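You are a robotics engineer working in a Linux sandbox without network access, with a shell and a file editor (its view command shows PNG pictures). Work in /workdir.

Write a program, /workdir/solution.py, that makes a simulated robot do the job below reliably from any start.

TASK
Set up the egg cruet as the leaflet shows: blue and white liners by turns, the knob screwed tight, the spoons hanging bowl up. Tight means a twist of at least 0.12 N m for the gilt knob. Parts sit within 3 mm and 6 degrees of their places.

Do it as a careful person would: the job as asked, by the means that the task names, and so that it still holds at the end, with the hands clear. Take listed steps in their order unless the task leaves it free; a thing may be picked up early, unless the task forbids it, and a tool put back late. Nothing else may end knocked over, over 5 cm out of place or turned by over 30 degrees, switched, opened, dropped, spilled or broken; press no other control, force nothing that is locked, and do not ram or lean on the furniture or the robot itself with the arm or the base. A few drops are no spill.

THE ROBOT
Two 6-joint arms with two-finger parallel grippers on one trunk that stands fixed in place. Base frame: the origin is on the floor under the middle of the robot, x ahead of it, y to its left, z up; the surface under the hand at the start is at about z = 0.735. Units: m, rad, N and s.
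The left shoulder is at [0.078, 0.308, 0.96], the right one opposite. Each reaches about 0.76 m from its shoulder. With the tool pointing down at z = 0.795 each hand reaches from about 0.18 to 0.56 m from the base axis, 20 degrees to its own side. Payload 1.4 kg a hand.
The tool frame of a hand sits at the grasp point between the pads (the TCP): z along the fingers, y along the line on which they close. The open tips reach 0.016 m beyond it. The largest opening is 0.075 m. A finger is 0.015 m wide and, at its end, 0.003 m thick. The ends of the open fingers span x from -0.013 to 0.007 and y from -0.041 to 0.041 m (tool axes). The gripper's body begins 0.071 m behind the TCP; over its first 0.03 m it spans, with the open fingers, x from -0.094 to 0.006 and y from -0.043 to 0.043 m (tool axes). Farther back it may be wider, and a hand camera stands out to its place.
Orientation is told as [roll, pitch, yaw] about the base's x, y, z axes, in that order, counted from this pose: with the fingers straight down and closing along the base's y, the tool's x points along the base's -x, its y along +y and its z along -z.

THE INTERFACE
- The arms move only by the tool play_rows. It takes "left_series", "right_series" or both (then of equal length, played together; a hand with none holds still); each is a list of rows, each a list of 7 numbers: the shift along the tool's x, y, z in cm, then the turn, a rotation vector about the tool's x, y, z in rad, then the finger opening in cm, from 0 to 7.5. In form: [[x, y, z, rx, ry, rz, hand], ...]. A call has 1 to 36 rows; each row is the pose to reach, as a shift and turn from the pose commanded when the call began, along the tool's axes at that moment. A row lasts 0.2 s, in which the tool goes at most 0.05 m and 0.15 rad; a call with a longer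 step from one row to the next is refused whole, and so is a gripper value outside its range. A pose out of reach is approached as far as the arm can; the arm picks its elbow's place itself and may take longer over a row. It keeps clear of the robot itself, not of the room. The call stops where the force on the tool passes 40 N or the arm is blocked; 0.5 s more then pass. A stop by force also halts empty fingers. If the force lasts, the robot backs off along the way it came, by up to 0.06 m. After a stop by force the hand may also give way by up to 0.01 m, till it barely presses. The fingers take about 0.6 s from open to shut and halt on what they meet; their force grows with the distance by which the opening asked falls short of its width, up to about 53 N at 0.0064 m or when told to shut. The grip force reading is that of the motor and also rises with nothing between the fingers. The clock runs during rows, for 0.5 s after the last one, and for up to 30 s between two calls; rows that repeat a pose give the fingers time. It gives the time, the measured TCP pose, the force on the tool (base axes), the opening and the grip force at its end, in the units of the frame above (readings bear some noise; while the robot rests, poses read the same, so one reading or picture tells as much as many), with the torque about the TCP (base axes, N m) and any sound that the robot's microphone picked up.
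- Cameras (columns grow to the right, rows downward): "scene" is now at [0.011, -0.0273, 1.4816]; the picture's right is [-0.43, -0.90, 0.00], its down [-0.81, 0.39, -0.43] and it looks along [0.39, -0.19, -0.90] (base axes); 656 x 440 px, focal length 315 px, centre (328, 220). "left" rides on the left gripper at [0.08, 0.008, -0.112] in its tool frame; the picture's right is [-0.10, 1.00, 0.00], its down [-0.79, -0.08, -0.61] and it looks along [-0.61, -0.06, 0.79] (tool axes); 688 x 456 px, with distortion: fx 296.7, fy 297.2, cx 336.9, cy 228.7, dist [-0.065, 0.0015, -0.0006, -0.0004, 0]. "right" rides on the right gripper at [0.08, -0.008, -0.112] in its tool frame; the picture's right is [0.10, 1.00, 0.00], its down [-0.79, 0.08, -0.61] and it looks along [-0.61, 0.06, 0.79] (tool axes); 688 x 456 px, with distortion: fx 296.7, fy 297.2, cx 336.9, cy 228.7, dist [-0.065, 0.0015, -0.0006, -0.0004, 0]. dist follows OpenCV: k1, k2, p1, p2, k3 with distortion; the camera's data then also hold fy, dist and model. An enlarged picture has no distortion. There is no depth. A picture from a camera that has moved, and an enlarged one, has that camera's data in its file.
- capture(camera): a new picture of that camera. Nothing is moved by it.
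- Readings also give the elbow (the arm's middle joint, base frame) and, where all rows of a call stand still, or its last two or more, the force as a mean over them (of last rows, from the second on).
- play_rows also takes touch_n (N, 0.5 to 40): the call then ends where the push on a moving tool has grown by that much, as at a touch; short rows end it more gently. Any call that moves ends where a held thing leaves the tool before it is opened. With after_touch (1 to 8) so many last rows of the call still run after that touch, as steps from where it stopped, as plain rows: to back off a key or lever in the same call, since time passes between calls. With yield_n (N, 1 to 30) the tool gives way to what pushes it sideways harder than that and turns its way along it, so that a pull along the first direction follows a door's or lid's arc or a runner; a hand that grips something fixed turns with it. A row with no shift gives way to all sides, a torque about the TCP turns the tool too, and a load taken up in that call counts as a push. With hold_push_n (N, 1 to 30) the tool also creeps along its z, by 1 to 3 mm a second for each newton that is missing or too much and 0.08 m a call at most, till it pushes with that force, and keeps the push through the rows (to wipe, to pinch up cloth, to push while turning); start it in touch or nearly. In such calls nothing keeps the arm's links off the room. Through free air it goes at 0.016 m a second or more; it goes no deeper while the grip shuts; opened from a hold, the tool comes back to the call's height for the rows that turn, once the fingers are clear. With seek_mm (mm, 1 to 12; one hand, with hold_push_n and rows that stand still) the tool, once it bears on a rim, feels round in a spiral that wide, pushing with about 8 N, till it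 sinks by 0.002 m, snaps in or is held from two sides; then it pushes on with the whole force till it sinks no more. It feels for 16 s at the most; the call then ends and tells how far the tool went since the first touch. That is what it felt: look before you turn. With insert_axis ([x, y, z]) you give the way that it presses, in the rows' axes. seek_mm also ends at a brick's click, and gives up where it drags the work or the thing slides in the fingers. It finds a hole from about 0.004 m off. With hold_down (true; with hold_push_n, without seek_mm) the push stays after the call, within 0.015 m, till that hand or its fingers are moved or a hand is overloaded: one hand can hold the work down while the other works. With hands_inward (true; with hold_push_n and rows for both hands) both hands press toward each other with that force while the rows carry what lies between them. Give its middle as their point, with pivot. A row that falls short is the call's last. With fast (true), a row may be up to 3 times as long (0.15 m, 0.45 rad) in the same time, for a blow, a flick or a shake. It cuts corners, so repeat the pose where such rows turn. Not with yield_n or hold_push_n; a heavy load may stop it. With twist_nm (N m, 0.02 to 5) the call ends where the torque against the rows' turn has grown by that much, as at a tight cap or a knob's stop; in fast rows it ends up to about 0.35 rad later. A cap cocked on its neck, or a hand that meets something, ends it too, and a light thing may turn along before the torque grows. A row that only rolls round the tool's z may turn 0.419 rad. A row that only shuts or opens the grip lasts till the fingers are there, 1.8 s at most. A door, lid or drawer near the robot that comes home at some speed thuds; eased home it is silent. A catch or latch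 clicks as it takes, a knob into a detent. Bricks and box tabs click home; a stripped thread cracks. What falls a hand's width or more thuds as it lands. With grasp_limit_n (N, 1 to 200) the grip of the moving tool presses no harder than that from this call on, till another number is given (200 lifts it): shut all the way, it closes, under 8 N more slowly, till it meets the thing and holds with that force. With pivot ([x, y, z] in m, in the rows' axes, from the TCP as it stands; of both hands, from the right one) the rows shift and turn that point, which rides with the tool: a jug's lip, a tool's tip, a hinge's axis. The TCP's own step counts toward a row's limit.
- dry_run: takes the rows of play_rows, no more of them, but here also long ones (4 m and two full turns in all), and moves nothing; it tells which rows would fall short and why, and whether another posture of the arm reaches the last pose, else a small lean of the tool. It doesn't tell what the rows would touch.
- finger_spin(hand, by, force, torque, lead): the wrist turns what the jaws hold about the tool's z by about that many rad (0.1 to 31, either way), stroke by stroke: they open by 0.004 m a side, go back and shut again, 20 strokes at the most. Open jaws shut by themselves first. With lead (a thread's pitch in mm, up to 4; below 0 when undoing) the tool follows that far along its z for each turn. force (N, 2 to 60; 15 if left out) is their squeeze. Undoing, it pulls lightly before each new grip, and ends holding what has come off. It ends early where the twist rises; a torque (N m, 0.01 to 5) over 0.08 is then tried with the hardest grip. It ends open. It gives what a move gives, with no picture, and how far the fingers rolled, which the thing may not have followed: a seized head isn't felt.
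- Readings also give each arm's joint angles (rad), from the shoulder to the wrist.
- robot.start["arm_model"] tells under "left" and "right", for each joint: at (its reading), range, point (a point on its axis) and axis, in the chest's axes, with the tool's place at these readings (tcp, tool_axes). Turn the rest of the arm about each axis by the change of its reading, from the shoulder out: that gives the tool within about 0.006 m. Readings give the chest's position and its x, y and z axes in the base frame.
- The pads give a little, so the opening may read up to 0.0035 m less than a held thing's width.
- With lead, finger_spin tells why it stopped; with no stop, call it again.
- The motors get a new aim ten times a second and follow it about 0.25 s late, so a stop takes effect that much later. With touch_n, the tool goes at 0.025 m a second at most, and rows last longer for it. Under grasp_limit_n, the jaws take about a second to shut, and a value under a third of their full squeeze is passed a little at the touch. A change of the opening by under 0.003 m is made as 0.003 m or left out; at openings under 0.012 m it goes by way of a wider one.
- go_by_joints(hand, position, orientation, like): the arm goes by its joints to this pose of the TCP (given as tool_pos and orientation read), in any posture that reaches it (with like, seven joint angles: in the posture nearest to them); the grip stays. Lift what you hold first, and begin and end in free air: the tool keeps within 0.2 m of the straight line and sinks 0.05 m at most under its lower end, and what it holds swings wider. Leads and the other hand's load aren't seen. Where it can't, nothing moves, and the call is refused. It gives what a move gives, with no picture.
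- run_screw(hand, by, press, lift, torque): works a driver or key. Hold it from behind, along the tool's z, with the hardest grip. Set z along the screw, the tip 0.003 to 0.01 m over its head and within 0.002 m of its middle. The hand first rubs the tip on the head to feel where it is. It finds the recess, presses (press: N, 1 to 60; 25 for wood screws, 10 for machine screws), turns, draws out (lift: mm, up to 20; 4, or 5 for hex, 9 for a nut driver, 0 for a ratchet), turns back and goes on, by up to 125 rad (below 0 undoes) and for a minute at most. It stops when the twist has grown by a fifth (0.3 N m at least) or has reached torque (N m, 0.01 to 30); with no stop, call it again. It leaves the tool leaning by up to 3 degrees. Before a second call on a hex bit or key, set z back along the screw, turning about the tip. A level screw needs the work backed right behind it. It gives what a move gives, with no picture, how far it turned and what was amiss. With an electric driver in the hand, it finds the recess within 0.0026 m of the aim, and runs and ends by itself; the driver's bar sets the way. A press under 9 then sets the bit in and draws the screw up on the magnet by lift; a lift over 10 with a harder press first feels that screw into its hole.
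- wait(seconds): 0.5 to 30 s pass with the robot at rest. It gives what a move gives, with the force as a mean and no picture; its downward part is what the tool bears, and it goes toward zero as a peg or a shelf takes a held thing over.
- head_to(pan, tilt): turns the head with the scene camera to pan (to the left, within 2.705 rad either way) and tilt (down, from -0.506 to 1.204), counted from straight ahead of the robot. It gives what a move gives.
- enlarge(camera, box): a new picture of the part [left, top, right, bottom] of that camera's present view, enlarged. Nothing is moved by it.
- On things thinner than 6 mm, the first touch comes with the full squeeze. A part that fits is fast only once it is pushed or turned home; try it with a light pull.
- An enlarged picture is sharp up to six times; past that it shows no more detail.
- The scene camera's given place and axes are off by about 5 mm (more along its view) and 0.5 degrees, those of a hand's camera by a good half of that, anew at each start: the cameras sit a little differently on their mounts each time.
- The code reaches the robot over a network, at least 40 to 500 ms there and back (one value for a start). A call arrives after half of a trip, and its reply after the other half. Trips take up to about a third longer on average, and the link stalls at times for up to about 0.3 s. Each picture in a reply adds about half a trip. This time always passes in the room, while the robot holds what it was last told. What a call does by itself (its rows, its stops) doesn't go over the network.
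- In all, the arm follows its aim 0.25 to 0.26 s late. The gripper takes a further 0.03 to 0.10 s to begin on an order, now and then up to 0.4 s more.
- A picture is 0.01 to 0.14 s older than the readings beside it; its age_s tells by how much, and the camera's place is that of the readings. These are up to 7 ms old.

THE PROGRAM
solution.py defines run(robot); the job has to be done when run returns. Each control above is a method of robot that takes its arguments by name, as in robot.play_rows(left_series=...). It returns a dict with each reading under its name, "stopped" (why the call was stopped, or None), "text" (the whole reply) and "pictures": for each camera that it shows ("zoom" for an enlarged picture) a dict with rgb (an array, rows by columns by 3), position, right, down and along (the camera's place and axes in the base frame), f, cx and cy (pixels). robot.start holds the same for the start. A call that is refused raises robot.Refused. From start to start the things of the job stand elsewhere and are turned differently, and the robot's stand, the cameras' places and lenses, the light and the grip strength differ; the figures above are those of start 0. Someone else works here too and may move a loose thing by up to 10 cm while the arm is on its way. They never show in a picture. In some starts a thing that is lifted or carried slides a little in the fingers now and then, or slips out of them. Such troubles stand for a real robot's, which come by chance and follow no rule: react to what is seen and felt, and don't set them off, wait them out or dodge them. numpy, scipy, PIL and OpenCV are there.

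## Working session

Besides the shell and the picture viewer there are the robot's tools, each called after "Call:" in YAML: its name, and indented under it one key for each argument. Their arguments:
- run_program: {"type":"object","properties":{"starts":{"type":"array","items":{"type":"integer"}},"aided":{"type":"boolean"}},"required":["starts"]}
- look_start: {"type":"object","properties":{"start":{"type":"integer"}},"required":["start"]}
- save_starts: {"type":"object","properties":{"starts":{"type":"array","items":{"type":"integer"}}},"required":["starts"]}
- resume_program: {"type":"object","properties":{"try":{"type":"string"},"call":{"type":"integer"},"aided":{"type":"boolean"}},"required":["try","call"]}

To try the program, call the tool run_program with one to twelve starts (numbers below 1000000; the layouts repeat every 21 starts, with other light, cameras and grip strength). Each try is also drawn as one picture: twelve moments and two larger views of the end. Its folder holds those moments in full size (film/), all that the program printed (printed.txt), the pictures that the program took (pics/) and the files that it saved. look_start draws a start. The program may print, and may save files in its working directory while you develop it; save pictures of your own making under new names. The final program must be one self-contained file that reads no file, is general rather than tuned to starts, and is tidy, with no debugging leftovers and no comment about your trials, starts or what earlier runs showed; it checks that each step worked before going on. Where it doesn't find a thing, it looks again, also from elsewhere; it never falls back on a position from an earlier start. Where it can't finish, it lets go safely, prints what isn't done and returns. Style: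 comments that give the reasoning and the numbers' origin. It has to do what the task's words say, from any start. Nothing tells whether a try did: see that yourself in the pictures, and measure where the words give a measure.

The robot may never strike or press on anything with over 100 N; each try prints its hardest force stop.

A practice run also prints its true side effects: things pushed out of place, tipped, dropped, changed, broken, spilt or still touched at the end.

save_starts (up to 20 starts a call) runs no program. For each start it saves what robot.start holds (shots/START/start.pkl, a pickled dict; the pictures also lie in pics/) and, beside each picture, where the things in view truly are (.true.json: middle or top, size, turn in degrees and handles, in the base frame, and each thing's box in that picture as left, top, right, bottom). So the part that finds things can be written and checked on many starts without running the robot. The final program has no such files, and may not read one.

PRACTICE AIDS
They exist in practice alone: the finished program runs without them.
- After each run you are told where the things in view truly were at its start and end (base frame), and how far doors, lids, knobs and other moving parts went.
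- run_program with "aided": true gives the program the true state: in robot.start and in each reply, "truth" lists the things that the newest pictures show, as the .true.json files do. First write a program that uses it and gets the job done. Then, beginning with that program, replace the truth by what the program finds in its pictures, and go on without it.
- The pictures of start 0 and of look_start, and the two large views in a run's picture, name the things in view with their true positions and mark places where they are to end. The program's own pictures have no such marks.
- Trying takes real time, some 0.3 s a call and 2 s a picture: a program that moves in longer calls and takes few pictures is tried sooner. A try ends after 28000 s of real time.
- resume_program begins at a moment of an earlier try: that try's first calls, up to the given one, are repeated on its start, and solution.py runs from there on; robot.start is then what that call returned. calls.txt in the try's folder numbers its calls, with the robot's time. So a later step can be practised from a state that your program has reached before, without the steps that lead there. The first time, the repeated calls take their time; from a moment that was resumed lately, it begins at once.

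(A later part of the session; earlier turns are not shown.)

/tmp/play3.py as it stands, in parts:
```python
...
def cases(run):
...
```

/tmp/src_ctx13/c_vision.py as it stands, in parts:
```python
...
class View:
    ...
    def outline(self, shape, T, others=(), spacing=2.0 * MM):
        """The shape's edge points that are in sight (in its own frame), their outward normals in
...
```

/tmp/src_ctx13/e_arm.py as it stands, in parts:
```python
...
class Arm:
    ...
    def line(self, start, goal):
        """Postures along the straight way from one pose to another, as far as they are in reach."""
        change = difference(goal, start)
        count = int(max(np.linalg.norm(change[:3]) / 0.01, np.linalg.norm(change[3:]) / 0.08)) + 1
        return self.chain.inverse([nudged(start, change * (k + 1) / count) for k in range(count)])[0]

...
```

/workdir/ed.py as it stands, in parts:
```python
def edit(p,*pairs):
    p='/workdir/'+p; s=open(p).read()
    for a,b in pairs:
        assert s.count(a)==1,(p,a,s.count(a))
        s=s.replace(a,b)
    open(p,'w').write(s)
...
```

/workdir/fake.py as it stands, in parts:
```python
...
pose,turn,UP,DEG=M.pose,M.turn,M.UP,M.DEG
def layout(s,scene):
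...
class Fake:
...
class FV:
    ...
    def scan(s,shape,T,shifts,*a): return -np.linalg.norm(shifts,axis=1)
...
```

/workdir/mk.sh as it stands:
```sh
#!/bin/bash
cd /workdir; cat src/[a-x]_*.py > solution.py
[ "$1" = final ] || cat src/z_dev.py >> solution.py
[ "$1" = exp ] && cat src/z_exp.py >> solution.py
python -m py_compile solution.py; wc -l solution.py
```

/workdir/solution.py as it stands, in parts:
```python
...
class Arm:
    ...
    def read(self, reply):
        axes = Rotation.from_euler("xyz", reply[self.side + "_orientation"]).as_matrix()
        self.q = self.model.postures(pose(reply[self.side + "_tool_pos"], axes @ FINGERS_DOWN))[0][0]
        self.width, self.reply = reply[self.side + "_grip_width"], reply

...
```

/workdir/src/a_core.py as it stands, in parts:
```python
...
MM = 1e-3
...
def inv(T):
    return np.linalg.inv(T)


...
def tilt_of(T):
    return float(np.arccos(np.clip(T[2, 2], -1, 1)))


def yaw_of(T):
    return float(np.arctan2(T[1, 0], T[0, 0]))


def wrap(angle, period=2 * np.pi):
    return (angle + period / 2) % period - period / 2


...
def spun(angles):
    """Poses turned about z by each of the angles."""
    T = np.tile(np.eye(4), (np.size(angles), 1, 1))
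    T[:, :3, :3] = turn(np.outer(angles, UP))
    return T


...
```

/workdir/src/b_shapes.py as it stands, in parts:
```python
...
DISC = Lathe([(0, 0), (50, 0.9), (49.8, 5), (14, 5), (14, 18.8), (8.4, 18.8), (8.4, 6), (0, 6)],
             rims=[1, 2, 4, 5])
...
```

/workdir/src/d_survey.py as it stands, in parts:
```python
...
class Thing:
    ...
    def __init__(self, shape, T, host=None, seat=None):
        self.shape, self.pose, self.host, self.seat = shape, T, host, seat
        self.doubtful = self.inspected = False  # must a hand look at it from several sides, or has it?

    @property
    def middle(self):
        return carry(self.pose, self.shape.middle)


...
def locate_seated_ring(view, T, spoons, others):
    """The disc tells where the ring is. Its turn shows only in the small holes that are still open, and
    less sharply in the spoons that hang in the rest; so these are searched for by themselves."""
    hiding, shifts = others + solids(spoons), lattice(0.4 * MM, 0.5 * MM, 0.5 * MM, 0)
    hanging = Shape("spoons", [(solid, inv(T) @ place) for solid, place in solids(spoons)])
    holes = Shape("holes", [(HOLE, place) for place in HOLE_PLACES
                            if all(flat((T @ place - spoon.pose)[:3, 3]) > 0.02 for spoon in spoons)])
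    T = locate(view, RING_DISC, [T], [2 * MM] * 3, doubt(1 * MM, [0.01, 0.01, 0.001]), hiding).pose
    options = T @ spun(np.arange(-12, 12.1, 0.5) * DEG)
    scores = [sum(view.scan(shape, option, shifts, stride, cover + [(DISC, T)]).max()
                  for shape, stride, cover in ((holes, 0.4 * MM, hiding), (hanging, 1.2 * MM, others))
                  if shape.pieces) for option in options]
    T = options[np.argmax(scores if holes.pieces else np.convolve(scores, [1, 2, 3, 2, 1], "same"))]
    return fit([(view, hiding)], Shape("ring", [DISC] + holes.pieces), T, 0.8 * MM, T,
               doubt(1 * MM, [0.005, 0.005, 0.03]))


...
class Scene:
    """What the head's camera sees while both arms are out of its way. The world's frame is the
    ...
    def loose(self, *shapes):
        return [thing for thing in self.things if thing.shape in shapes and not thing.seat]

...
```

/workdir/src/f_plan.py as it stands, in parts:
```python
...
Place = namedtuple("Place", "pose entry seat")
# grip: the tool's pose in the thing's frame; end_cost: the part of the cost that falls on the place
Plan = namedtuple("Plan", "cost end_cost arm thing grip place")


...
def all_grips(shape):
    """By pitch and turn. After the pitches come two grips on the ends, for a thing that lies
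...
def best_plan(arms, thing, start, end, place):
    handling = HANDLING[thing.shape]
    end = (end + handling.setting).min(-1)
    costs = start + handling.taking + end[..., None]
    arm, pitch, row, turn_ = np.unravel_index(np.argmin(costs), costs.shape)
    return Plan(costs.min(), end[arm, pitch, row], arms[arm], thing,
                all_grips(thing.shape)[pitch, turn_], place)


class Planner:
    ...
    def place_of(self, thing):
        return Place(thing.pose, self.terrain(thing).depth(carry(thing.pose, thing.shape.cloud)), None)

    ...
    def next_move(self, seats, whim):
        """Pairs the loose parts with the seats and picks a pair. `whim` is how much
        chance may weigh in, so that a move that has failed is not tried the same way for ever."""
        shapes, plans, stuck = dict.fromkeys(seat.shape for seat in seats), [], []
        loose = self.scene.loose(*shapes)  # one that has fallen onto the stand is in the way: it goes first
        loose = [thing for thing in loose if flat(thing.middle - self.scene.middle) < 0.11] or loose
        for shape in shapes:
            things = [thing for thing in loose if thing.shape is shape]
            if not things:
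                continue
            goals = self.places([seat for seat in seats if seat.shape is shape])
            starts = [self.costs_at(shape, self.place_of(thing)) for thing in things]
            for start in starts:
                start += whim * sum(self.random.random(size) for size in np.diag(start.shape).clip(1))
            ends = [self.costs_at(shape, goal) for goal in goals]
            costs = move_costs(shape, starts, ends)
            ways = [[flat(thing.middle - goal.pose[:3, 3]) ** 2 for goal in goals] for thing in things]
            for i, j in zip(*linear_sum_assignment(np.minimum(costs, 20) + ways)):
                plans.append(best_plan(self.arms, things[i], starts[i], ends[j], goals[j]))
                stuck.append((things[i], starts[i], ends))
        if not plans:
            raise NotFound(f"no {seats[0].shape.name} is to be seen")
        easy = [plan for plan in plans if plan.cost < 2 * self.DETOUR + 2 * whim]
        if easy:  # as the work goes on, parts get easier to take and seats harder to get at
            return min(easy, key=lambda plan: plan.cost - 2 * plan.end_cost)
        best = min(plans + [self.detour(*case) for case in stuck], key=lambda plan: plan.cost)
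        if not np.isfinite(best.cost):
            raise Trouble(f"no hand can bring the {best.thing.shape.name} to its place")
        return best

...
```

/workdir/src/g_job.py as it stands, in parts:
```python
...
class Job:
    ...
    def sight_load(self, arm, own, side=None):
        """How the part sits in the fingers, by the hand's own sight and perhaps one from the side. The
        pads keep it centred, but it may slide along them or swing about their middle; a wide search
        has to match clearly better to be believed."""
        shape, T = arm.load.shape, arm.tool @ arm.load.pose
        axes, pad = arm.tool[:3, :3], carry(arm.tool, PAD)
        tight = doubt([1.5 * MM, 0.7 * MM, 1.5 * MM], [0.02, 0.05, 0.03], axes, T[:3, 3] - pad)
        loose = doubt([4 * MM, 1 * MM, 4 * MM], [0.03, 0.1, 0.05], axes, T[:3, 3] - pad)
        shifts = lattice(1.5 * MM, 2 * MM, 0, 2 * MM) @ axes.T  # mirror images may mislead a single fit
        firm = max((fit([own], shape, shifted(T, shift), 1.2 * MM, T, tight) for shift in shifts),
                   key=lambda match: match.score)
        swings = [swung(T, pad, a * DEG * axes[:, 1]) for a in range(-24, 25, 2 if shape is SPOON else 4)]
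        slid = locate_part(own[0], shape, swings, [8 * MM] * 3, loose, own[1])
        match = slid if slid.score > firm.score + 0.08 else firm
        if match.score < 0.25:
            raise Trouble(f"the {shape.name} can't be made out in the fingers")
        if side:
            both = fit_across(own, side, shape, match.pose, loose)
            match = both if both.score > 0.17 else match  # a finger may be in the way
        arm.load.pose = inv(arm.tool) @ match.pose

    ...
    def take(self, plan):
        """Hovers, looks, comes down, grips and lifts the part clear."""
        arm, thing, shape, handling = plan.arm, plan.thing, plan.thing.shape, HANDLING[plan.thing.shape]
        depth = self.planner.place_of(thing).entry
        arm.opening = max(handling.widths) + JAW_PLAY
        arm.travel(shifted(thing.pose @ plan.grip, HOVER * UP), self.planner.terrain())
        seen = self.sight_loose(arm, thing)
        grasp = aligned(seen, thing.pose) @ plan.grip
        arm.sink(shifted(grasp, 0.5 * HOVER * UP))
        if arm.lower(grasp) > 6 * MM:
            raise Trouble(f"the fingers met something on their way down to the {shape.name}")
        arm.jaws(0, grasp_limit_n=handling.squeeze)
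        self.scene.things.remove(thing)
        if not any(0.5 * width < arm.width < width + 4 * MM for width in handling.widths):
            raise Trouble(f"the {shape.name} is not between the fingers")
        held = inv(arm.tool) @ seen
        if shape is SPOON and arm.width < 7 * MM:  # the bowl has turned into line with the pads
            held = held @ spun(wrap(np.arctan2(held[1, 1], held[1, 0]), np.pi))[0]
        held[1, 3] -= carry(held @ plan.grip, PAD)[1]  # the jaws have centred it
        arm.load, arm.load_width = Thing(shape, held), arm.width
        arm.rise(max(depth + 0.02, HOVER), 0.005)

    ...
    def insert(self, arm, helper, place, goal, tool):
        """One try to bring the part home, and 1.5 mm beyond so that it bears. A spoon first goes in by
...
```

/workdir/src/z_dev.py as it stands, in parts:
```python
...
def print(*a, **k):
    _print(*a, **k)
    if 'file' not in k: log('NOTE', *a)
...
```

View /workdir/pics/r.png

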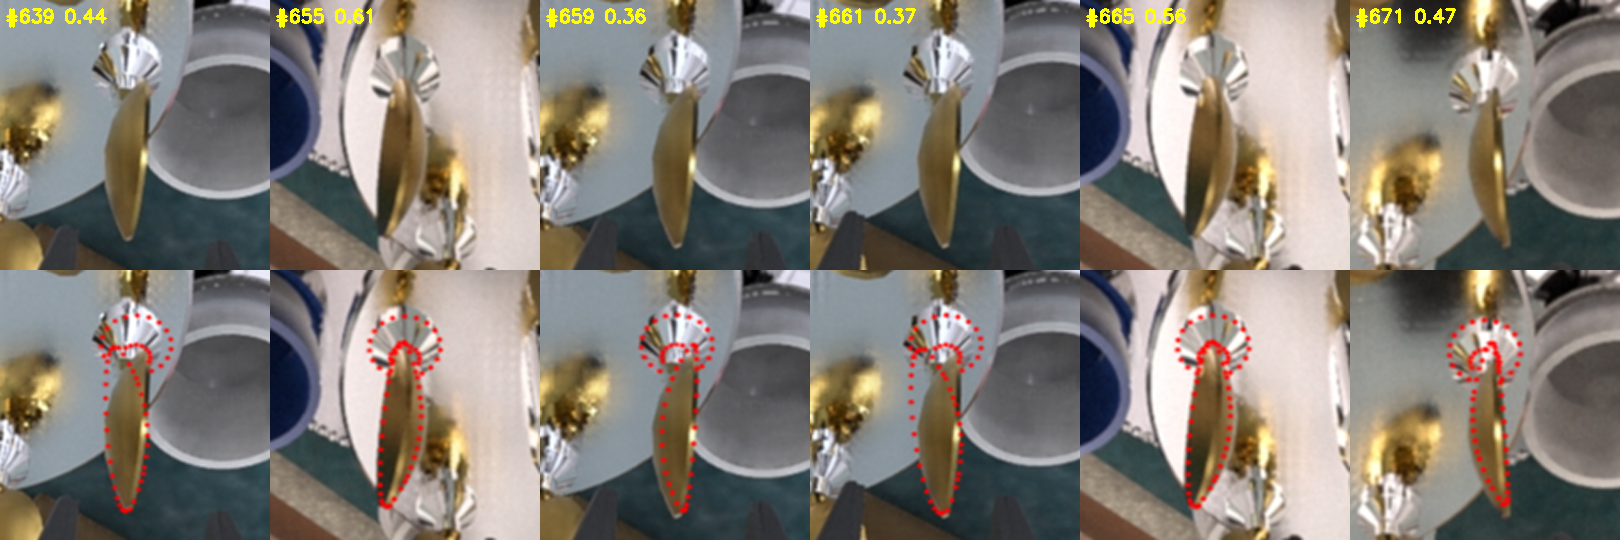

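```bash
cd /workdir; cat > /tmp/e14c.py <<'EOF'
import sys; sys.path.insert(0,'/workdir')
from ed import *
edit('src/d_survey.py',
('''    less sharply in the spoons that hang in the rest; so these are searched for by themselves."""
''','''    less sharply in the spoons that hang in the rest; so these are searched for by themselves. Either
    counts less where little of it is in sight."""
'''),
('''    options = T @ spun(np.arange(-12, 12.1, 0.5) * DEG)
    scores = [sum(view.scan(shape, option, shifts, stride, cover + [(DISC, T)]).max()
                  for shape, stride, cover in ((holes, 0.4 * MM, hiding), (hanging, 1.2 * MM, others))
                  if shape.pieces) for option in options]
''','''    options, scores, disc = T @ spun(np.arange(-12, 12.1, 0.5) * DEG), 0, [(DISC, T)]
    for shape, stride, cover in ((holes, 0.4 * MM, hiding + disc), (hanging, 1.2 * MM, others + disc)):
        if shape.pieces:
            weight = np.clip(len(view.outline(shape, T, cover, spacing=4 * MM)[0]), 1, 30)
            scores += weight * np.array([view.scan(shape, R, shifts, stride, cover).max() for R in options])
'''),
('''        self.doubtful = self.inspected = False  # must a hand look at it from several sides, or has it?
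''','''        self.doubtful = self.inspected = False  # must a hand look at it from several sides, or has it?
        self.tries = []  # the choices of arm and pitch with which a hand has set out to take it
'''))
edit('src/f_plan.py',
('''# grip: the tool's pose in the thing's frame; end_cost: the part of the cost that falls on the place
Plan = namedtuple("Plan", "cost end_cost arm thing grip place")
''','''# end_cost: the part of the cost that falls on the place; grip: the tool's pose in the thing's frame;
# choice: the numbers of the arm and of the pitch
Plan = namedtuple("Plan", "cost end_cost arm thing grip place choice")
'''),
('''                all_grips(thing.shape)[pitch, turn_], place)
''','''                all_grips(thing.shape)[pitch, turn_], place, (arm, pitch))
'''),
('''        """Pairs the loose parts with the seats and picks a pair. `whim` is how much
        chance may weigh in, so that a move that has failed is not tried the same way for ever."""
''','''        """Pairs the loose parts with the seats and picks a pair. So that a move that has failed is not
        tried the same way for ever, its grip gets dearer, and chance weighs in by `whim`."""
'''),
('''            for start in starts:
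                start += whim * sum(self.random.random(size) for size in np.diag(start.shape).clip(1))
''','''            for thing, start in zip(things, starts):
                start += whim * sum(self.random.random(size) for size in np.diag(start.shape).clip(1))
                for choice in thing.tries:
                    start[choice] += self.DETOUR
'''))
edit('src/g_job.py',
('''        depth = self.planner.place_of(thing).entry
''','''        depth = self.planner.place_of(thing).entry
        thing.tries.append(plan.choice)
'''),
('''        pads keep it centred, but it may slide along them or swing about their middle; a wide search
        has to match clearly better to be believed."""
''','''        pads keep it centred, but it may slide along them or swing about their middle. A wide search
        has to match clearly better to be believed, and the more so the wider the swing: a rim that is
        turned edge on matches any straight line."""
'''),
('''        match = slid if slid.score > firm.score + 0.08 else firm
''','''        match = slid if slid.score > (1 + 0.3 * tilt_of(inv(T) @ slid.pose)) * firm.score + 0.08 else firm
'''))
EOF
python /tmp/e14c.py; ./mk.sh; awk 'length>110{print FILENAME": "FNR": "length}' src/[a-x]*.py; export OMP_NUM_THREADS=1 OPENBLAS_NUM_THREADS=1; python fake.py 5 | tail -3; rm -f state.pkl; cat > /tmp/play7.py <<'EOF'
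import sys; sys.path.insert(0,'/tmp'); sys.path.insert(0,'/workdir')
from play3 import *
for i,view,T,spoons,rest,S in cases('034_start1'):
    if i in (372,378,442,448,454,604,612,613,614,615): print(i,len(spoons),'%.1f'%(wrap(yaw_of(inv(S)@locate_seated_ring(view,T,spoons,rest).pose),60*DEG)/DEG))
EOF
python /tmp/play7.py
```

```text
2433 solution.py
Not in place: 1 x ring, 1 x knob, 6 x spoon
The knob is not screwed tight.
5 2532
442 1 -0.3
448 1 -0.2
454 1 -0.2
604 5 -5.1
```

```bash
cd /workdir; grep -E "NOTE|TAKE ring" /tmp/log.txt | tail -14 | cut -c1-170;  export OMP_NUM_THREADS=1 OPENBLAS_NUM_THREADS=1; python fake.py 3 2 | tail -4; rm -f state.pkl
```

```text
[245    18] NOTE Trying again: no hand can bring the ring to its place.
[245    18] NOTE Trying again: no hand can bring the ring to its place.
[245    19] NOTE Trying again: no hand can bring the ring to its place.
[245    19] NOTE Trying again: no hand can bring the ring to its place.
[245    19] NOTE Trying again: no hand can bring the ring to its place.
[245    20] NOTE Trying again: no hand can bring the ring to its place.
[245    20] NOTE Trying again: no hand can bring the ring to its place.
[245    21] NOTE Not finished: no hand can bring the ring to its place.
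[245    21] NOTE Not in place: 1 x ring, 1 x knob, 6 x spoon
[245    21] NOTE The knob is not screwed tight.
The cruet is set up.
3 5077
The cruet is set up.
2 5012
```

```bash
cd /workdir; export OMP_NUM_THREADS=1 OPENBLAS_NUM_THREADS=1; python - <<'EOF'
import fake
M=fake.M; r=fake.Fake(5); sc=M.Scene(r); fake.layout(5,sc)
for t in sc.loose(M.RING,M.KNOB): print(t.shape.name,t.middle.round(3))
print(sc.middle)
EOF
for d in runs/*_start5; do echo $d $(tail -1 $d/printed.txt | cut -c1-80) $(grep -h "TAKE ring" $d/log.txt 2>/dev/null | head -1 | cut -c12-120); done
```

```text
ring [ 0.608 -0.259  0.747]
knob [ 0.62  -0.273  0.756]
[ 0.42  -0.153  0.743]
runs/008_start5 minz 0.9619895249036778
runs/025_start5 The cruet is set up. TAKE ring right cost 0.15 [ 611.6 -249.4 737.7] t0.0 y22 turn 0 pitch 20 -> [ 425.5 -146. 834.1] t0.0 y0
```

```bash
cd /workdir; ./mk.sh final; cp -r src /tmp/src_ctx14a; python -m pyflakes solution.py 2>/dev/null || python -c "
import ast,re
s=open('solution.py').read(); t=ast.parse(s)
names=[n.name for n in ast.walk(t) if isinstance(n,(ast.FunctionDef,ast.ClassDef))]+[x.id for n in t.body if isinstance(n,ast.Assign) for tg in n.targets for x in ast.walk(tg) if isinstance(x,ast.Name)]
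print('unused:',[n for n in set(names) if len(re.findall(r'\b'+n+r'\b',s))<2])
"; grep -nE "open\(|pickle|truth|log\(|trial|start [0-9]|TODO|debug" solution.py; grep -n "print(" solution.py
```

```text
2283 solution.py
unused: []
626:    prior, rounds = inv(spread), max(0, int(np.ceil(np.log(reach / shape.grain) / np.log(1.5))))
2235:                print(f"Trying again: {trouble}.")
2264:        print(f"Not finished: {reason}.")
2265:        print("Not in place:", ", ".join(f"{count} x {name}" for name, count in left.items()) or "nothing")
2267:            print("The knob is not screwed tight.")
2276:            print("The cruet is set up.")
2279:            print(f"Hanging bowl up, but not turned to face outward: {len(askew)} x spoon")
```

Call:
run_program:
  starts: [20,24,25,28,29,30]

```text
start 20: the program ran to its end; ended at 1976 s after 940 calls; force stops 0; side effects: none; picture: runs/035_start20/film.png
truly, at the start (base frame, m): silver egg cup middle [0.346, 0.009, 0.764], turned -138.0 degrees; blue china liner middle [0.457, 0.029, 0.76], turned 89.0 degrees; silver egg cup middle [0.71, -0.208, 0.756], turned 70.0 degrees; white china liner middle [0.442, 0.083, 0.76], turned 178.0 degrees; silver egg cup middle [0.525, 0.233, 0.764], turned 164.0 degrees; blue china liner middle [0.548, 0.157, 0.76], turned 113.0 degrees; silver egg cup middle [0.457, -0.484, 0.764], turned -132.0 degrees; white china liner middle [0.384, -0.319, 0.76], turned -145.0 degrees; silver egg cup middle [0.425, 0.24, 0.764], turned 176.0 degrees; blue china liner middle [0.475, -0.405, 0.76], turned -90.0 degrees; silver egg cup middle [0.374, -0.4, 0.764], turned -125.0 degrees; white china liner middle [0.531, -0.473, 0.76], turned -96.0 degrees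; spoon ring middle [0.58, -0.342, 0.752], turned -28.0 degrees; egg spoon middle [0.599, -0.043, 0.798], turned -90.0 degrees; egg spoon middle [0.599, 0.007, 0.798], turned -90.0 degrees; egg spoon middle [0.599, 0.057, 0.798], turned -90.0 degrees
truly, at the end (base frame, m): silver egg cup middle [0.538, -0.115, 0.78], turned -151.0 degrees; blue china liner middle [0.539, -0.115, 0.8], turned 74.0 degrees; silver egg cup middle [0.538, -0.193, 0.78], turned 100.0 degrees; white china liner middle [0.471, -0.077, 0.8], turned -167.0 degrees; silver egg cup middle [0.47, -0.076, 0.78], turned 134.0 degrees; blue china liner middle [0.403, -0.116, 0.8], turned 83.0 degrees; silver egg cup middle [0.47, -0.232, 0.78], turned -149.0 degrees; white china liner middle [0.403, -0.193, 0.8], turned -130.0 degrees; silver egg cup middle [0.403, -0.115, 0.78], turned 146.0 degrees; blue china liner middle [0.471, -0.232, 0.8], turned -105.0 degrees; silver egg cup middle [0.403, -0.193, 0.78], turned -169.0 degrees; white china liner middle [0.538, -0.194, 0.8], turned -81.0 degrees; spoon ring middle [0.47, -0.154, 0.852], turned -30.0 degrees; egg spoon middle [0.43, -0.155, 0.832], turned -90.0 degrees; egg spoon middle [0.51, -0.153, 0.832], turned 90.0 degrees; egg spoon middle [0.491, -0.189, 0.832], turned 30.0 degrees
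Trying again: the left arm has not got as far as it should.
Trying again: the left arm has not got as far as it should.
Trying again: a spoon is turned otherwise than was thought.
The cruet is set up.

start 24: the program ran to its end; ended at 1939 s after 955 calls; force stops 0; side effects: none; picture: runs/035_start24/film.png
truly, at the start (base frame, m): silver egg cup middle [0.444, 0.102, 0.764], turned 15.0 degrees; blue china liner middle [0.324, 0.109, 0.76], turned 127.0 degrees; silver egg cup middle [0.548, -0.102, 0.764], turned 166.0 degrees; white china liner middle [0.284, 0.229, 0.76], turned 112.0 degrees; silver egg cup middle [0.577, 0.302, 0.76], turned -148.0 degrees; blue china liner middle [0.426, 0.264, 0.76], turned -15.0 degrees; silver egg cup middle [0.262, -0.201, 0.764], turned -27.0 degrees; white china liner middle [0.369, -0.242, 0.76], turned 139.0 degrees; silver egg cup middle [0.35, 0.337, 0.764], turned 80.0 degrees; blue china liner middle [0.375, -0.305, 0.76], turned -90.0 degrees; silver egg cup middle [0.285, -0.311, 0.764], turned 125.0 degrees; white china liner middle [0.375, -0.387, 0.76], turned -90.0 degrees; spoon ring middle [0.545, -0.219, 0.752], turned -5.0 degrees; egg spoon middle [0.499, 0.057, 0.798], turned -90.0 degrees; egg spoon middle [0.499, 0.107, 0.798], turned -90.0 degrees; egg spoon middle [0.499, 0.157, 0.798], turned -90.0 degrees
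truly, at the end (base frame, m): silver egg cup middle [0.303, -0.014, 0.78], turned -59.0 degrees; blue china liner middle [0.303, -0.015, 0.8], turned 172.0 degrees; silver egg cup middle [0.438, -0.014, 0.78], turned -165.0 degrees; white china liner middle [0.37, 0.025, 0.8], turned -158.0 degrees; silver egg cup middle [0.371, 0.024, 0.78], turned 151.0 degrees; blue china liner middle [0.437, -0.014, 0.8], turned -14.0 degrees; silver egg cup middle [0.438, -0.092, 0.78], turned -27.0 degrees; white china liner middle [0.303, -0.093, 0.8], turned 63.0 degrees; silver egg cup middle [0.303, -0.092, 0.78], turned -100.0 degrees; blue china liner middle [0.369, -0.13, 0.8], turned -135.0 degrees; silver egg cup middle [0.37, -0.13, 0.78], turned 94.0 degrees; white china liner middle [0.438, -0.092, 0.8], turned -76.0 degrees; spoon ring middle [0.37, -0.054, 0.852], turned 30.0 degrees; egg spoon middle [0.39, -0.088, 0.832], turned 25.0 degrees; egg spoon middle [0.35, -0.087, 0.832], turned -34.0 degrees; egg spoon middle [0.409, -0.054, 0.832], turned 87.0 degrees
Trying again: the right hand can't make out the stand.
The cruet is set up.

start 25: the program ran to its end; ended at 2084 s after 887 calls; force stops 0; side effects: none; picture: runs/035_start25/film.png
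truly, at the start (base frame, m): silver egg cup middle [0.335, -0.033, 0.764], turned -90.0 degrees; blue china liner middle [0.459, -0.011, 0.76], turned 91.0 degrees; silver egg cup middle [0.424, -0.369, 0.764], turned -65.0 degrees; white china liner middle [0.431, 0.092, 0.76], turned 55.0 degrees; silver egg cup middle [0.357, 0.079, 0.764], turned 155.0 degrees; blue china liner middle [0.486, 0.163, 0.76], turned -5.0 degrees; silver egg cup middle [0.406, -0.461, 0.764], turned 129.0 degrees; white china liner middle [0.507, -0.35, 0.76], turned 147.0 degrees; silver egg cup middle [0.361, 0.168, 0.764], turned -31.0 degrees; blue china liner middle [0.485, -0.473, 0.76], turned 127.0 degrees; silver egg cup middle [0.335, -0.537, 0.764], turned -90.0 degrees; white china liner middle [0.425, -0.537, 0.76], turned -90.0 degrees; spoon ring middle [0.629, -0.471, 0.75], turned 22.0 degrees; egg spoon middle [0.549, -0.093, 0.798], turned -90.0 degrees; egg spoon middle [0.549, -0.043, 0.798], turned -90.0 degrees; egg spoon middle [0.549, 0.007, 0.798], turned -90.0 degrees
truly, at the end (base frame, m): silver egg cup middle [0.42, -0.125, 0.78], turned -91.0 degrees; blue china liner middle [0.487, -0.163, 0.8], turned 3.0 degrees; silver egg cup middle [0.487, -0.242, 0.78], turned -64.0 degrees; white china liner middle [0.42, -0.125, 0.8], turned 10.0 degrees; silver egg cup middle [0.487, -0.164, 0.78], turned 111.0 degrees; blue china liner middle [0.353, -0.163, 0.8], turned -65.0 degrees; silver egg cup middle [0.352, -0.243, 0.78], turned -171.0 degrees; white china liner middle [0.487, -0.242, 0.8], turned 164.0 degrees; silver egg cup middle [0.352, -0.164, 0.78], turned -45.0 degrees; blue china liner middle [0.419, -0.281, 0.8], turned 143.0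 degrees; silver egg cup middle [0.42, -0.282, 0.78], turned -105.0 degrees; white china liner middle [0.351, -0.243, 0.8], turned -15.0 degrees; spoon ring middle [0.419, -0.203, 0.852], turned 29.0 degrees; egg spoon middle [0.458, -0.203, 0.832], turned 89.0 degrees; egg spoon middle [0.439, -0.237, 0.832], turned 29.0 degrees; egg spoon middle [0.44, -0.169, 0.832], turned 149.0 degrees
Trying again: the blue liner is not where it was.
The cruet is set up.

start 28: the program ran to its end; ended at 1874 s after 927 calls; force stops 0; side effects: none; picture: runs/035_start28/film.png
truly, at the start (base frame, m): silver egg cup middle [0.491, -0.003, 0.764], turned -82.0 degrees; blue china liner middle [0.386, 0.038, 0.76], turned -178.0 degrees; silver egg cup middle [0.498, -0.376, 0.764], turned 56.0 degrees; white china liner middle [0.425, 0.099, 0.76], turned -90.0 degrees; silver egg cup middle [0.297, 0.029, 0.764], turned 116.0 degrees; blue china liner middle [0.479, 0.161, 0.76], turned 92.0 degrees; silver egg cup middle [0.329, -0.304, 0.764], turned 134.0 degrees; white china liner middle [0.434, -0.301, 0.76], turned 56.0 degrees; silver egg cup middle [0.487, 0.236, 0.764], turned 85.0 degrees; blue china liner middle [0.4, -0.385, 0.76], turned 5.0 degrees; silver egg cup middle [0.311, -0.47, 0.764], turned 151.0 degrees; white china liner middle [0.484, -0.48, 0.76], turned 94.0 degrees; spoon ring middle [0.632, -0.318, 0.75], turned 169.0 degrees; egg spoon middle [0.549, -0.043, 0.798], turned -90.0 degrees; egg spoon middle [0.549, 0.007, 0.798], turned -90.0 degrees; egg spoon middle [0.549, 0.057, 0.798], turned -90.0 degrees
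truly, at the end (base frame, m): silver egg cup middle [0.353, -0.192, 0.78], turned -52.0 degrees; blue china liner middle [0.487, -0.114, 0.8], turned 136.0 degrees; silver egg cup middle [0.487, -0.192, 0.78], turned 26.0 degrees; white china liner middle [0.42, -0.075, 0.8], turned -135.0 degrees; silver egg cup middle [0.487, -0.113, 0.78], turned 86.0 degrees; blue china liner middle [0.352, -0.114, 0.8], turned 46.0 degrees; silver egg cup middle [0.353, -0.113, 0.78], turned -106.0 degrees; white china liner middle [0.486, -0.191, 0.8], turned 131.0 degrees; silver egg cup middle [0.42, -0.075, 0.78], turned 71.0 degrees; blue china liner middle [0.42, -0.231, 0.8], turned 19.0 degrees; silver egg cup middle [0.42, -0.23, 0.78], turned 90.0 degrees; white china liner middle [0.353, -0.192, 0.8], turned 140.0 degrees; spoon ring middle [0.42, -0.153, 0.852], turned -150.0 degrees; egg spoon middle [0.46, -0.152, 0.832], turned 90.0 degrees; egg spoon middle [0.439, -0.119, 0.832], turned 149.0 degrees; egg spoon middle [0.439, -0.187, 0.832], turned 31.0 degrees
Trying again: a spoon is turned otherwise than was thought.
Trying again: a spoon is turned otherwise than was thought.
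The cruet is set up.

start 29: the program ran to its end; ended at 1869 s after 980 calls; force stops 0; side effects: none; picture: runs/035_start29/film.png
truly, at the start (base frame, m): silver egg cup middle [0.312, 0.132, 0.764], turned 90.0 degrees; blue china liner middle [0.378, 0.136, 0.76], turned -22.0 degrees; silver egg cup middle [0.547, -0.147, 0.764], turned -65.0 degrees; white china liner middle [0.435, 0.214, 0.76], turned -168.0 degrees; silver egg cup middle [0.298, 0.212, 0.764], turned 53.0 degrees; blue china liner middle [0.364, 0.317, 0.76], turned 25.0 degrees; silver egg cup middle [0.256, -0.31, 0.764], turned 71.0 degrees; white china liner middle [0.364, -0.228, 0.76], turned -6.0 degrees; silver egg cup middle [0.284, 0.336, 0.764], turned 117.0 degrees; blue china liner middle [0.34, -0.292, 0.76], turned 60.0 degrees; silver egg cup middle [0.348, -0.373, 0.764], turned 151.0 degrees; white china liner middle [0.442, -0.364, 0.76], turned -84.0 degrees; spoon ring middle [0.485, -0.263, 0.752], turned -90.0 degrees; egg spoon middle [0.499, 0.057, 0.798], turned -90.0 degrees; egg spoon middle [0.499, 0.107, 0.798], turned -90.0 degrees; egg spoon middle [0.499, 0.157, 0.798], turned -90.0 degrees
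truly, at the end (base frame, m): silver egg cup middle [0.303, -0.092, 0.78], turned -48.0 degrees; blue china liner middle [0.438, -0.015, 0.8], turned 8.0 degrees; silver egg cup middle [0.437, -0.015, 0.78], turned -47.0 degrees; white china liner middle [0.371, 0.025, 0.8], turned 103.0 degrees; silver egg cup middle [0.302, -0.014, 0.78], turned -21.0 degrees; blue china liner middle [0.303, -0.014, 0.8], turned 9.0 degrees; silver egg cup middle [0.37, -0.131, 0.78], turned 0.0 degrees; white china liner middle [0.304, -0.092, 0.8], turned -48.0 degrees; silver egg cup middle [0.371, 0.025, 0.78], turned 162.0 degrees; blue china liner middle [0.37, -0.132, 0.8], turned 59.0 degrees; silver egg cup middle [0.437, -0.092, 0.78], turned -164.0 degrees; white china liner middle [0.438, -0.092, 0.8], turned -87.0 degrees; spoon ring middle [0.37, -0.053, 0.852], turned -30.0 degrees; egg spoon middle [0.35, -0.018, 0.832], turned -151.0 degrees; egg spoon middle [0.351, -0.089, 0.832], turned -29.0 degrees; egg spoon middle [0.331, -0.053, 0.832], turned -91.0 degrees
Trying again: the cup has slipped out of the fingers.
Trying again: the white liner is not where it was.
The cruet is set up.

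start 30: the program ran to its end; ended at 1895 s after 961 calls; force stops 0; side effects: none; picture: runs/035_start30/film.png
truly, at the start (base frame, m): silver egg cup middle [0.253, 0.12, 0.764], turned -4.0 degrees; blue china liner middle [0.378, 0.099, 0.76], turned 109.0 degrees; silver egg cup middle [0.285, -0.314, 0.764], turned -56.0 degrees; white china liner middle [0.447, 0.232, 0.76], turned 104.0 degrees; silver egg cup middle [0.285, 0.199, 0.764], turned -90.0 degrees; blue china liner middle [0.35, 0.295, 0.76], turned 157.0 degrees; silver egg cup middle [0.538, -0.383, 0.764], turned 6.0 degrees; white china liner middle [0.365, -0.226, 0.76], turned 108.0 degrees; silver egg cup middle [0.378, 0.169, 0.764], turned 86.0 degrees; blue china liner middle [0.387, -0.32, 0.76], turned -57.0 degrees; silver egg cup middle [0.306, -0.388, 0.764], turned 1.0 degrees; white china liner middle [0.375, -0.387, 0.76], turned -90.0 degrees; spoon ring middle [0.527, -0.262, 0.752], turned 107.0 degrees; egg spoon middle [0.499, 0.057, 0.798], turned -90.0 degrees; egg spoon middle [0.499, 0.107, 0.798], turned -90.0 degrees; egg spoon middle [0.499, 0.157, 0.798], turned -90.0 degrees
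truly, at the end (base frame, m): silver egg cup middle [0.304, -0.014, 0.78], turned -109.0 degrees; blue china liner middle [0.439, -0.015, 0.8], turned 108.0 degrees; silver egg cup middle [0.438, -0.092, 0.78], turned -177.0 degrees; white china liner middle [0.371, 0.024, 0.8], turned 45.0 degrees; silver egg cup middle [0.371, 0.025, 0.78], turned -60.0 degrees; blue china liner middle [0.304, -0.014, 0.8], turned 112.0 degrees; silver egg cup middle [0.439, -0.015, 0.78], turned 21.0 degrees; white china liner middle [0.437, -0.091, 0.8], turned 152.0 degrees; silver egg cup middle [0.304, -0.092, 0.78], turned 25.0 degrees; blue china liner middle [0.371, -0.13, 0.8], turned -87.0 degrees; silver egg cup middle [0.371, -0.13, 0.78], turned -59.0 degrees; white china liner middle [0.304, -0.091, 0.8], turned 15.0 degrees; spoon ring middle [0.371, -0.053, 0.852], turned 150.0 degrees; egg spoon middle [0.391, -0.086, 0.832], turned 27.0 degrees; egg spoon middle [0.351, -0.087, 0.832], turned -32.0 degrees; egg spoon middle [0.332, -0.054, 0.832], turned -93.0 degrees
The cruet is set up.
```

```bash
cd /workdir; cat ends.py; python ends.py 035; ls runs/035_start20 runs/035_start20/film | head -40; md5sum solution.py
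```

```text
import sys,glob,cv2,numpy as np
ims=[]
for d in sorted(glob.glob('runs/%s_*'%sys.argv[1])):
    fs=sorted(glob.glob(d+'/pics/*.png'),key=lambda f:int(f.split('/')[-1].split('_')[0]))
    import json
    for f in fs[::-1]:
        j=json.load(open(f[:-4]+'.json')); im=cv2.imread(f)
        if j['f']>1000 and j['position'][2]>1.3: break
    im=cv2.resize(im,(656,440))[:,108:548]; cv2.putText(im,d.split('_')[-1],(5,22),0,0.7,(0,255,255),2); ims.append(im)
while len(ims)%3: ims.append(ims[0]*0)
cv2.imwrite('pics/e.png',np.vstack([np.hstack(ims[i:i+3]) for i in range(0,len(ims),3)]))
runs/035_start20:
calls.txt
film
film.png
pics
printed.txt
solution.py

runs/035_start20/film:
00_0s.png
01_47s.png
02_104s.png
03_187s.png
04_304s.png
05_480s.png
06_670s.png
07_875s.png
08_1085s.png
09_1349s.png
10_1664s.png
11_1976s.png
0e903b0cd110586d1b635ee8718b8c3a  solution.py
```

View /workdir/pics/e.png

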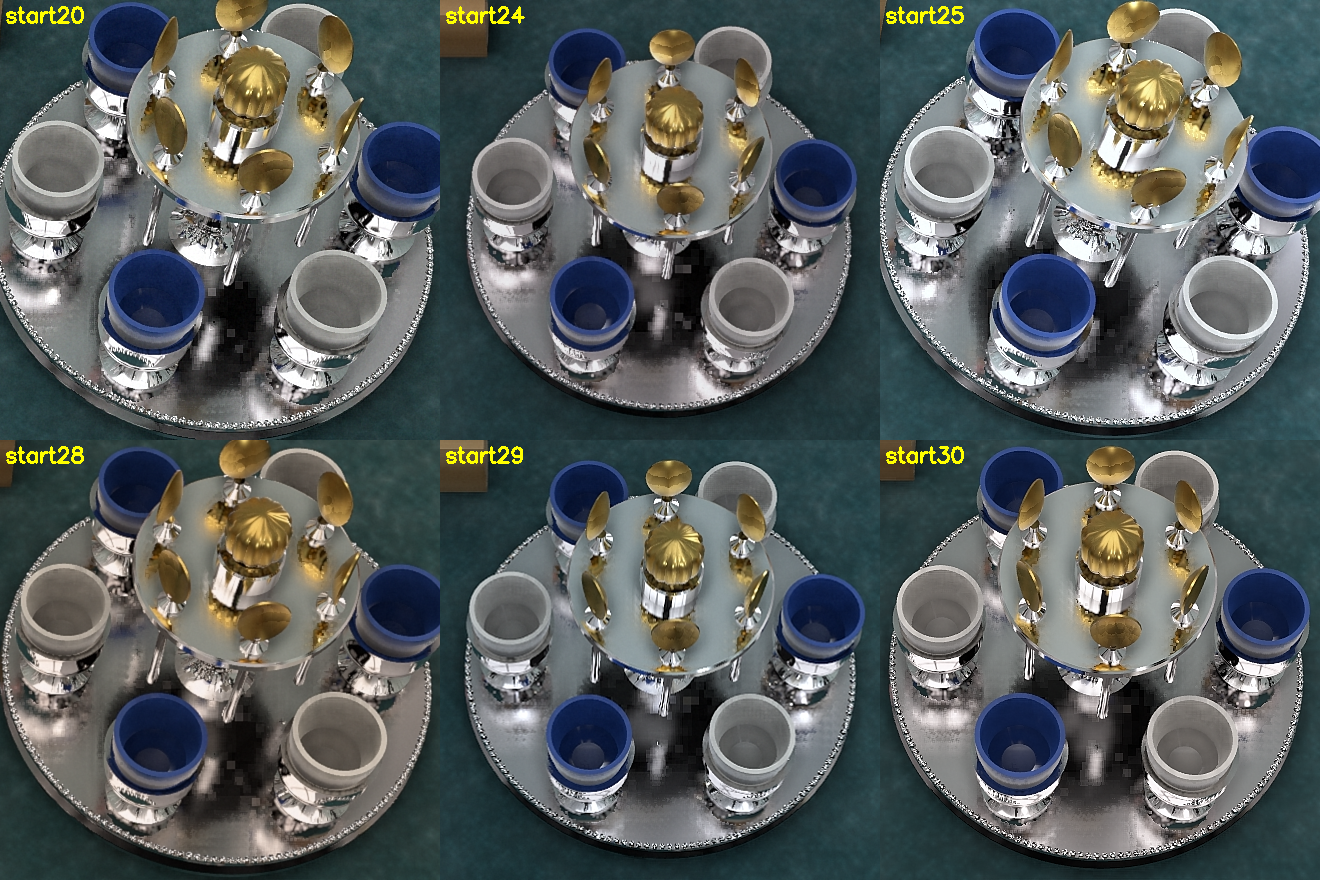

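```bash
cd /workdir && md5sum solution.py && wc -l solution.py && ls -d */ | head -50 && cat ends.py
```

```text
0e903b0cd110586d1b635ee8718b8c3a  solution.py
2283 solution.py
__pycache__/
pics/
runs/
shots/
src/
start0/
import sys,glob,cv2,numpy as np
ims=[]
for d in sorted(glob.glob('runs/%s_*'%sys.argv[1])):
    fs=sorted(glob.glob(d+'/pics/*.png'),key=lambda f:int(f.split('/')[-1].split('_')[0]))
    import json
    for f in fs[::-1]:
        j=json.load(open(f[:-4]+'.json')); im=cv2.imread(f)
        if j['f']>1000 and j['position'][2]>1.3: break
    im=cv2.resize(im,(656,440))[:,108:548]; cv2.putText(im,d.split('_')[-1],(5,22),0,0.7,(0,255,255),2); ims.append(im)
while len(ims)%3: ims.append(ims[0]*0)
cv2.imwrite('pics/e.png',np.vstack([np.hstack(ims[i:i+3]) for i in range(0,len(ims),3)]))
```

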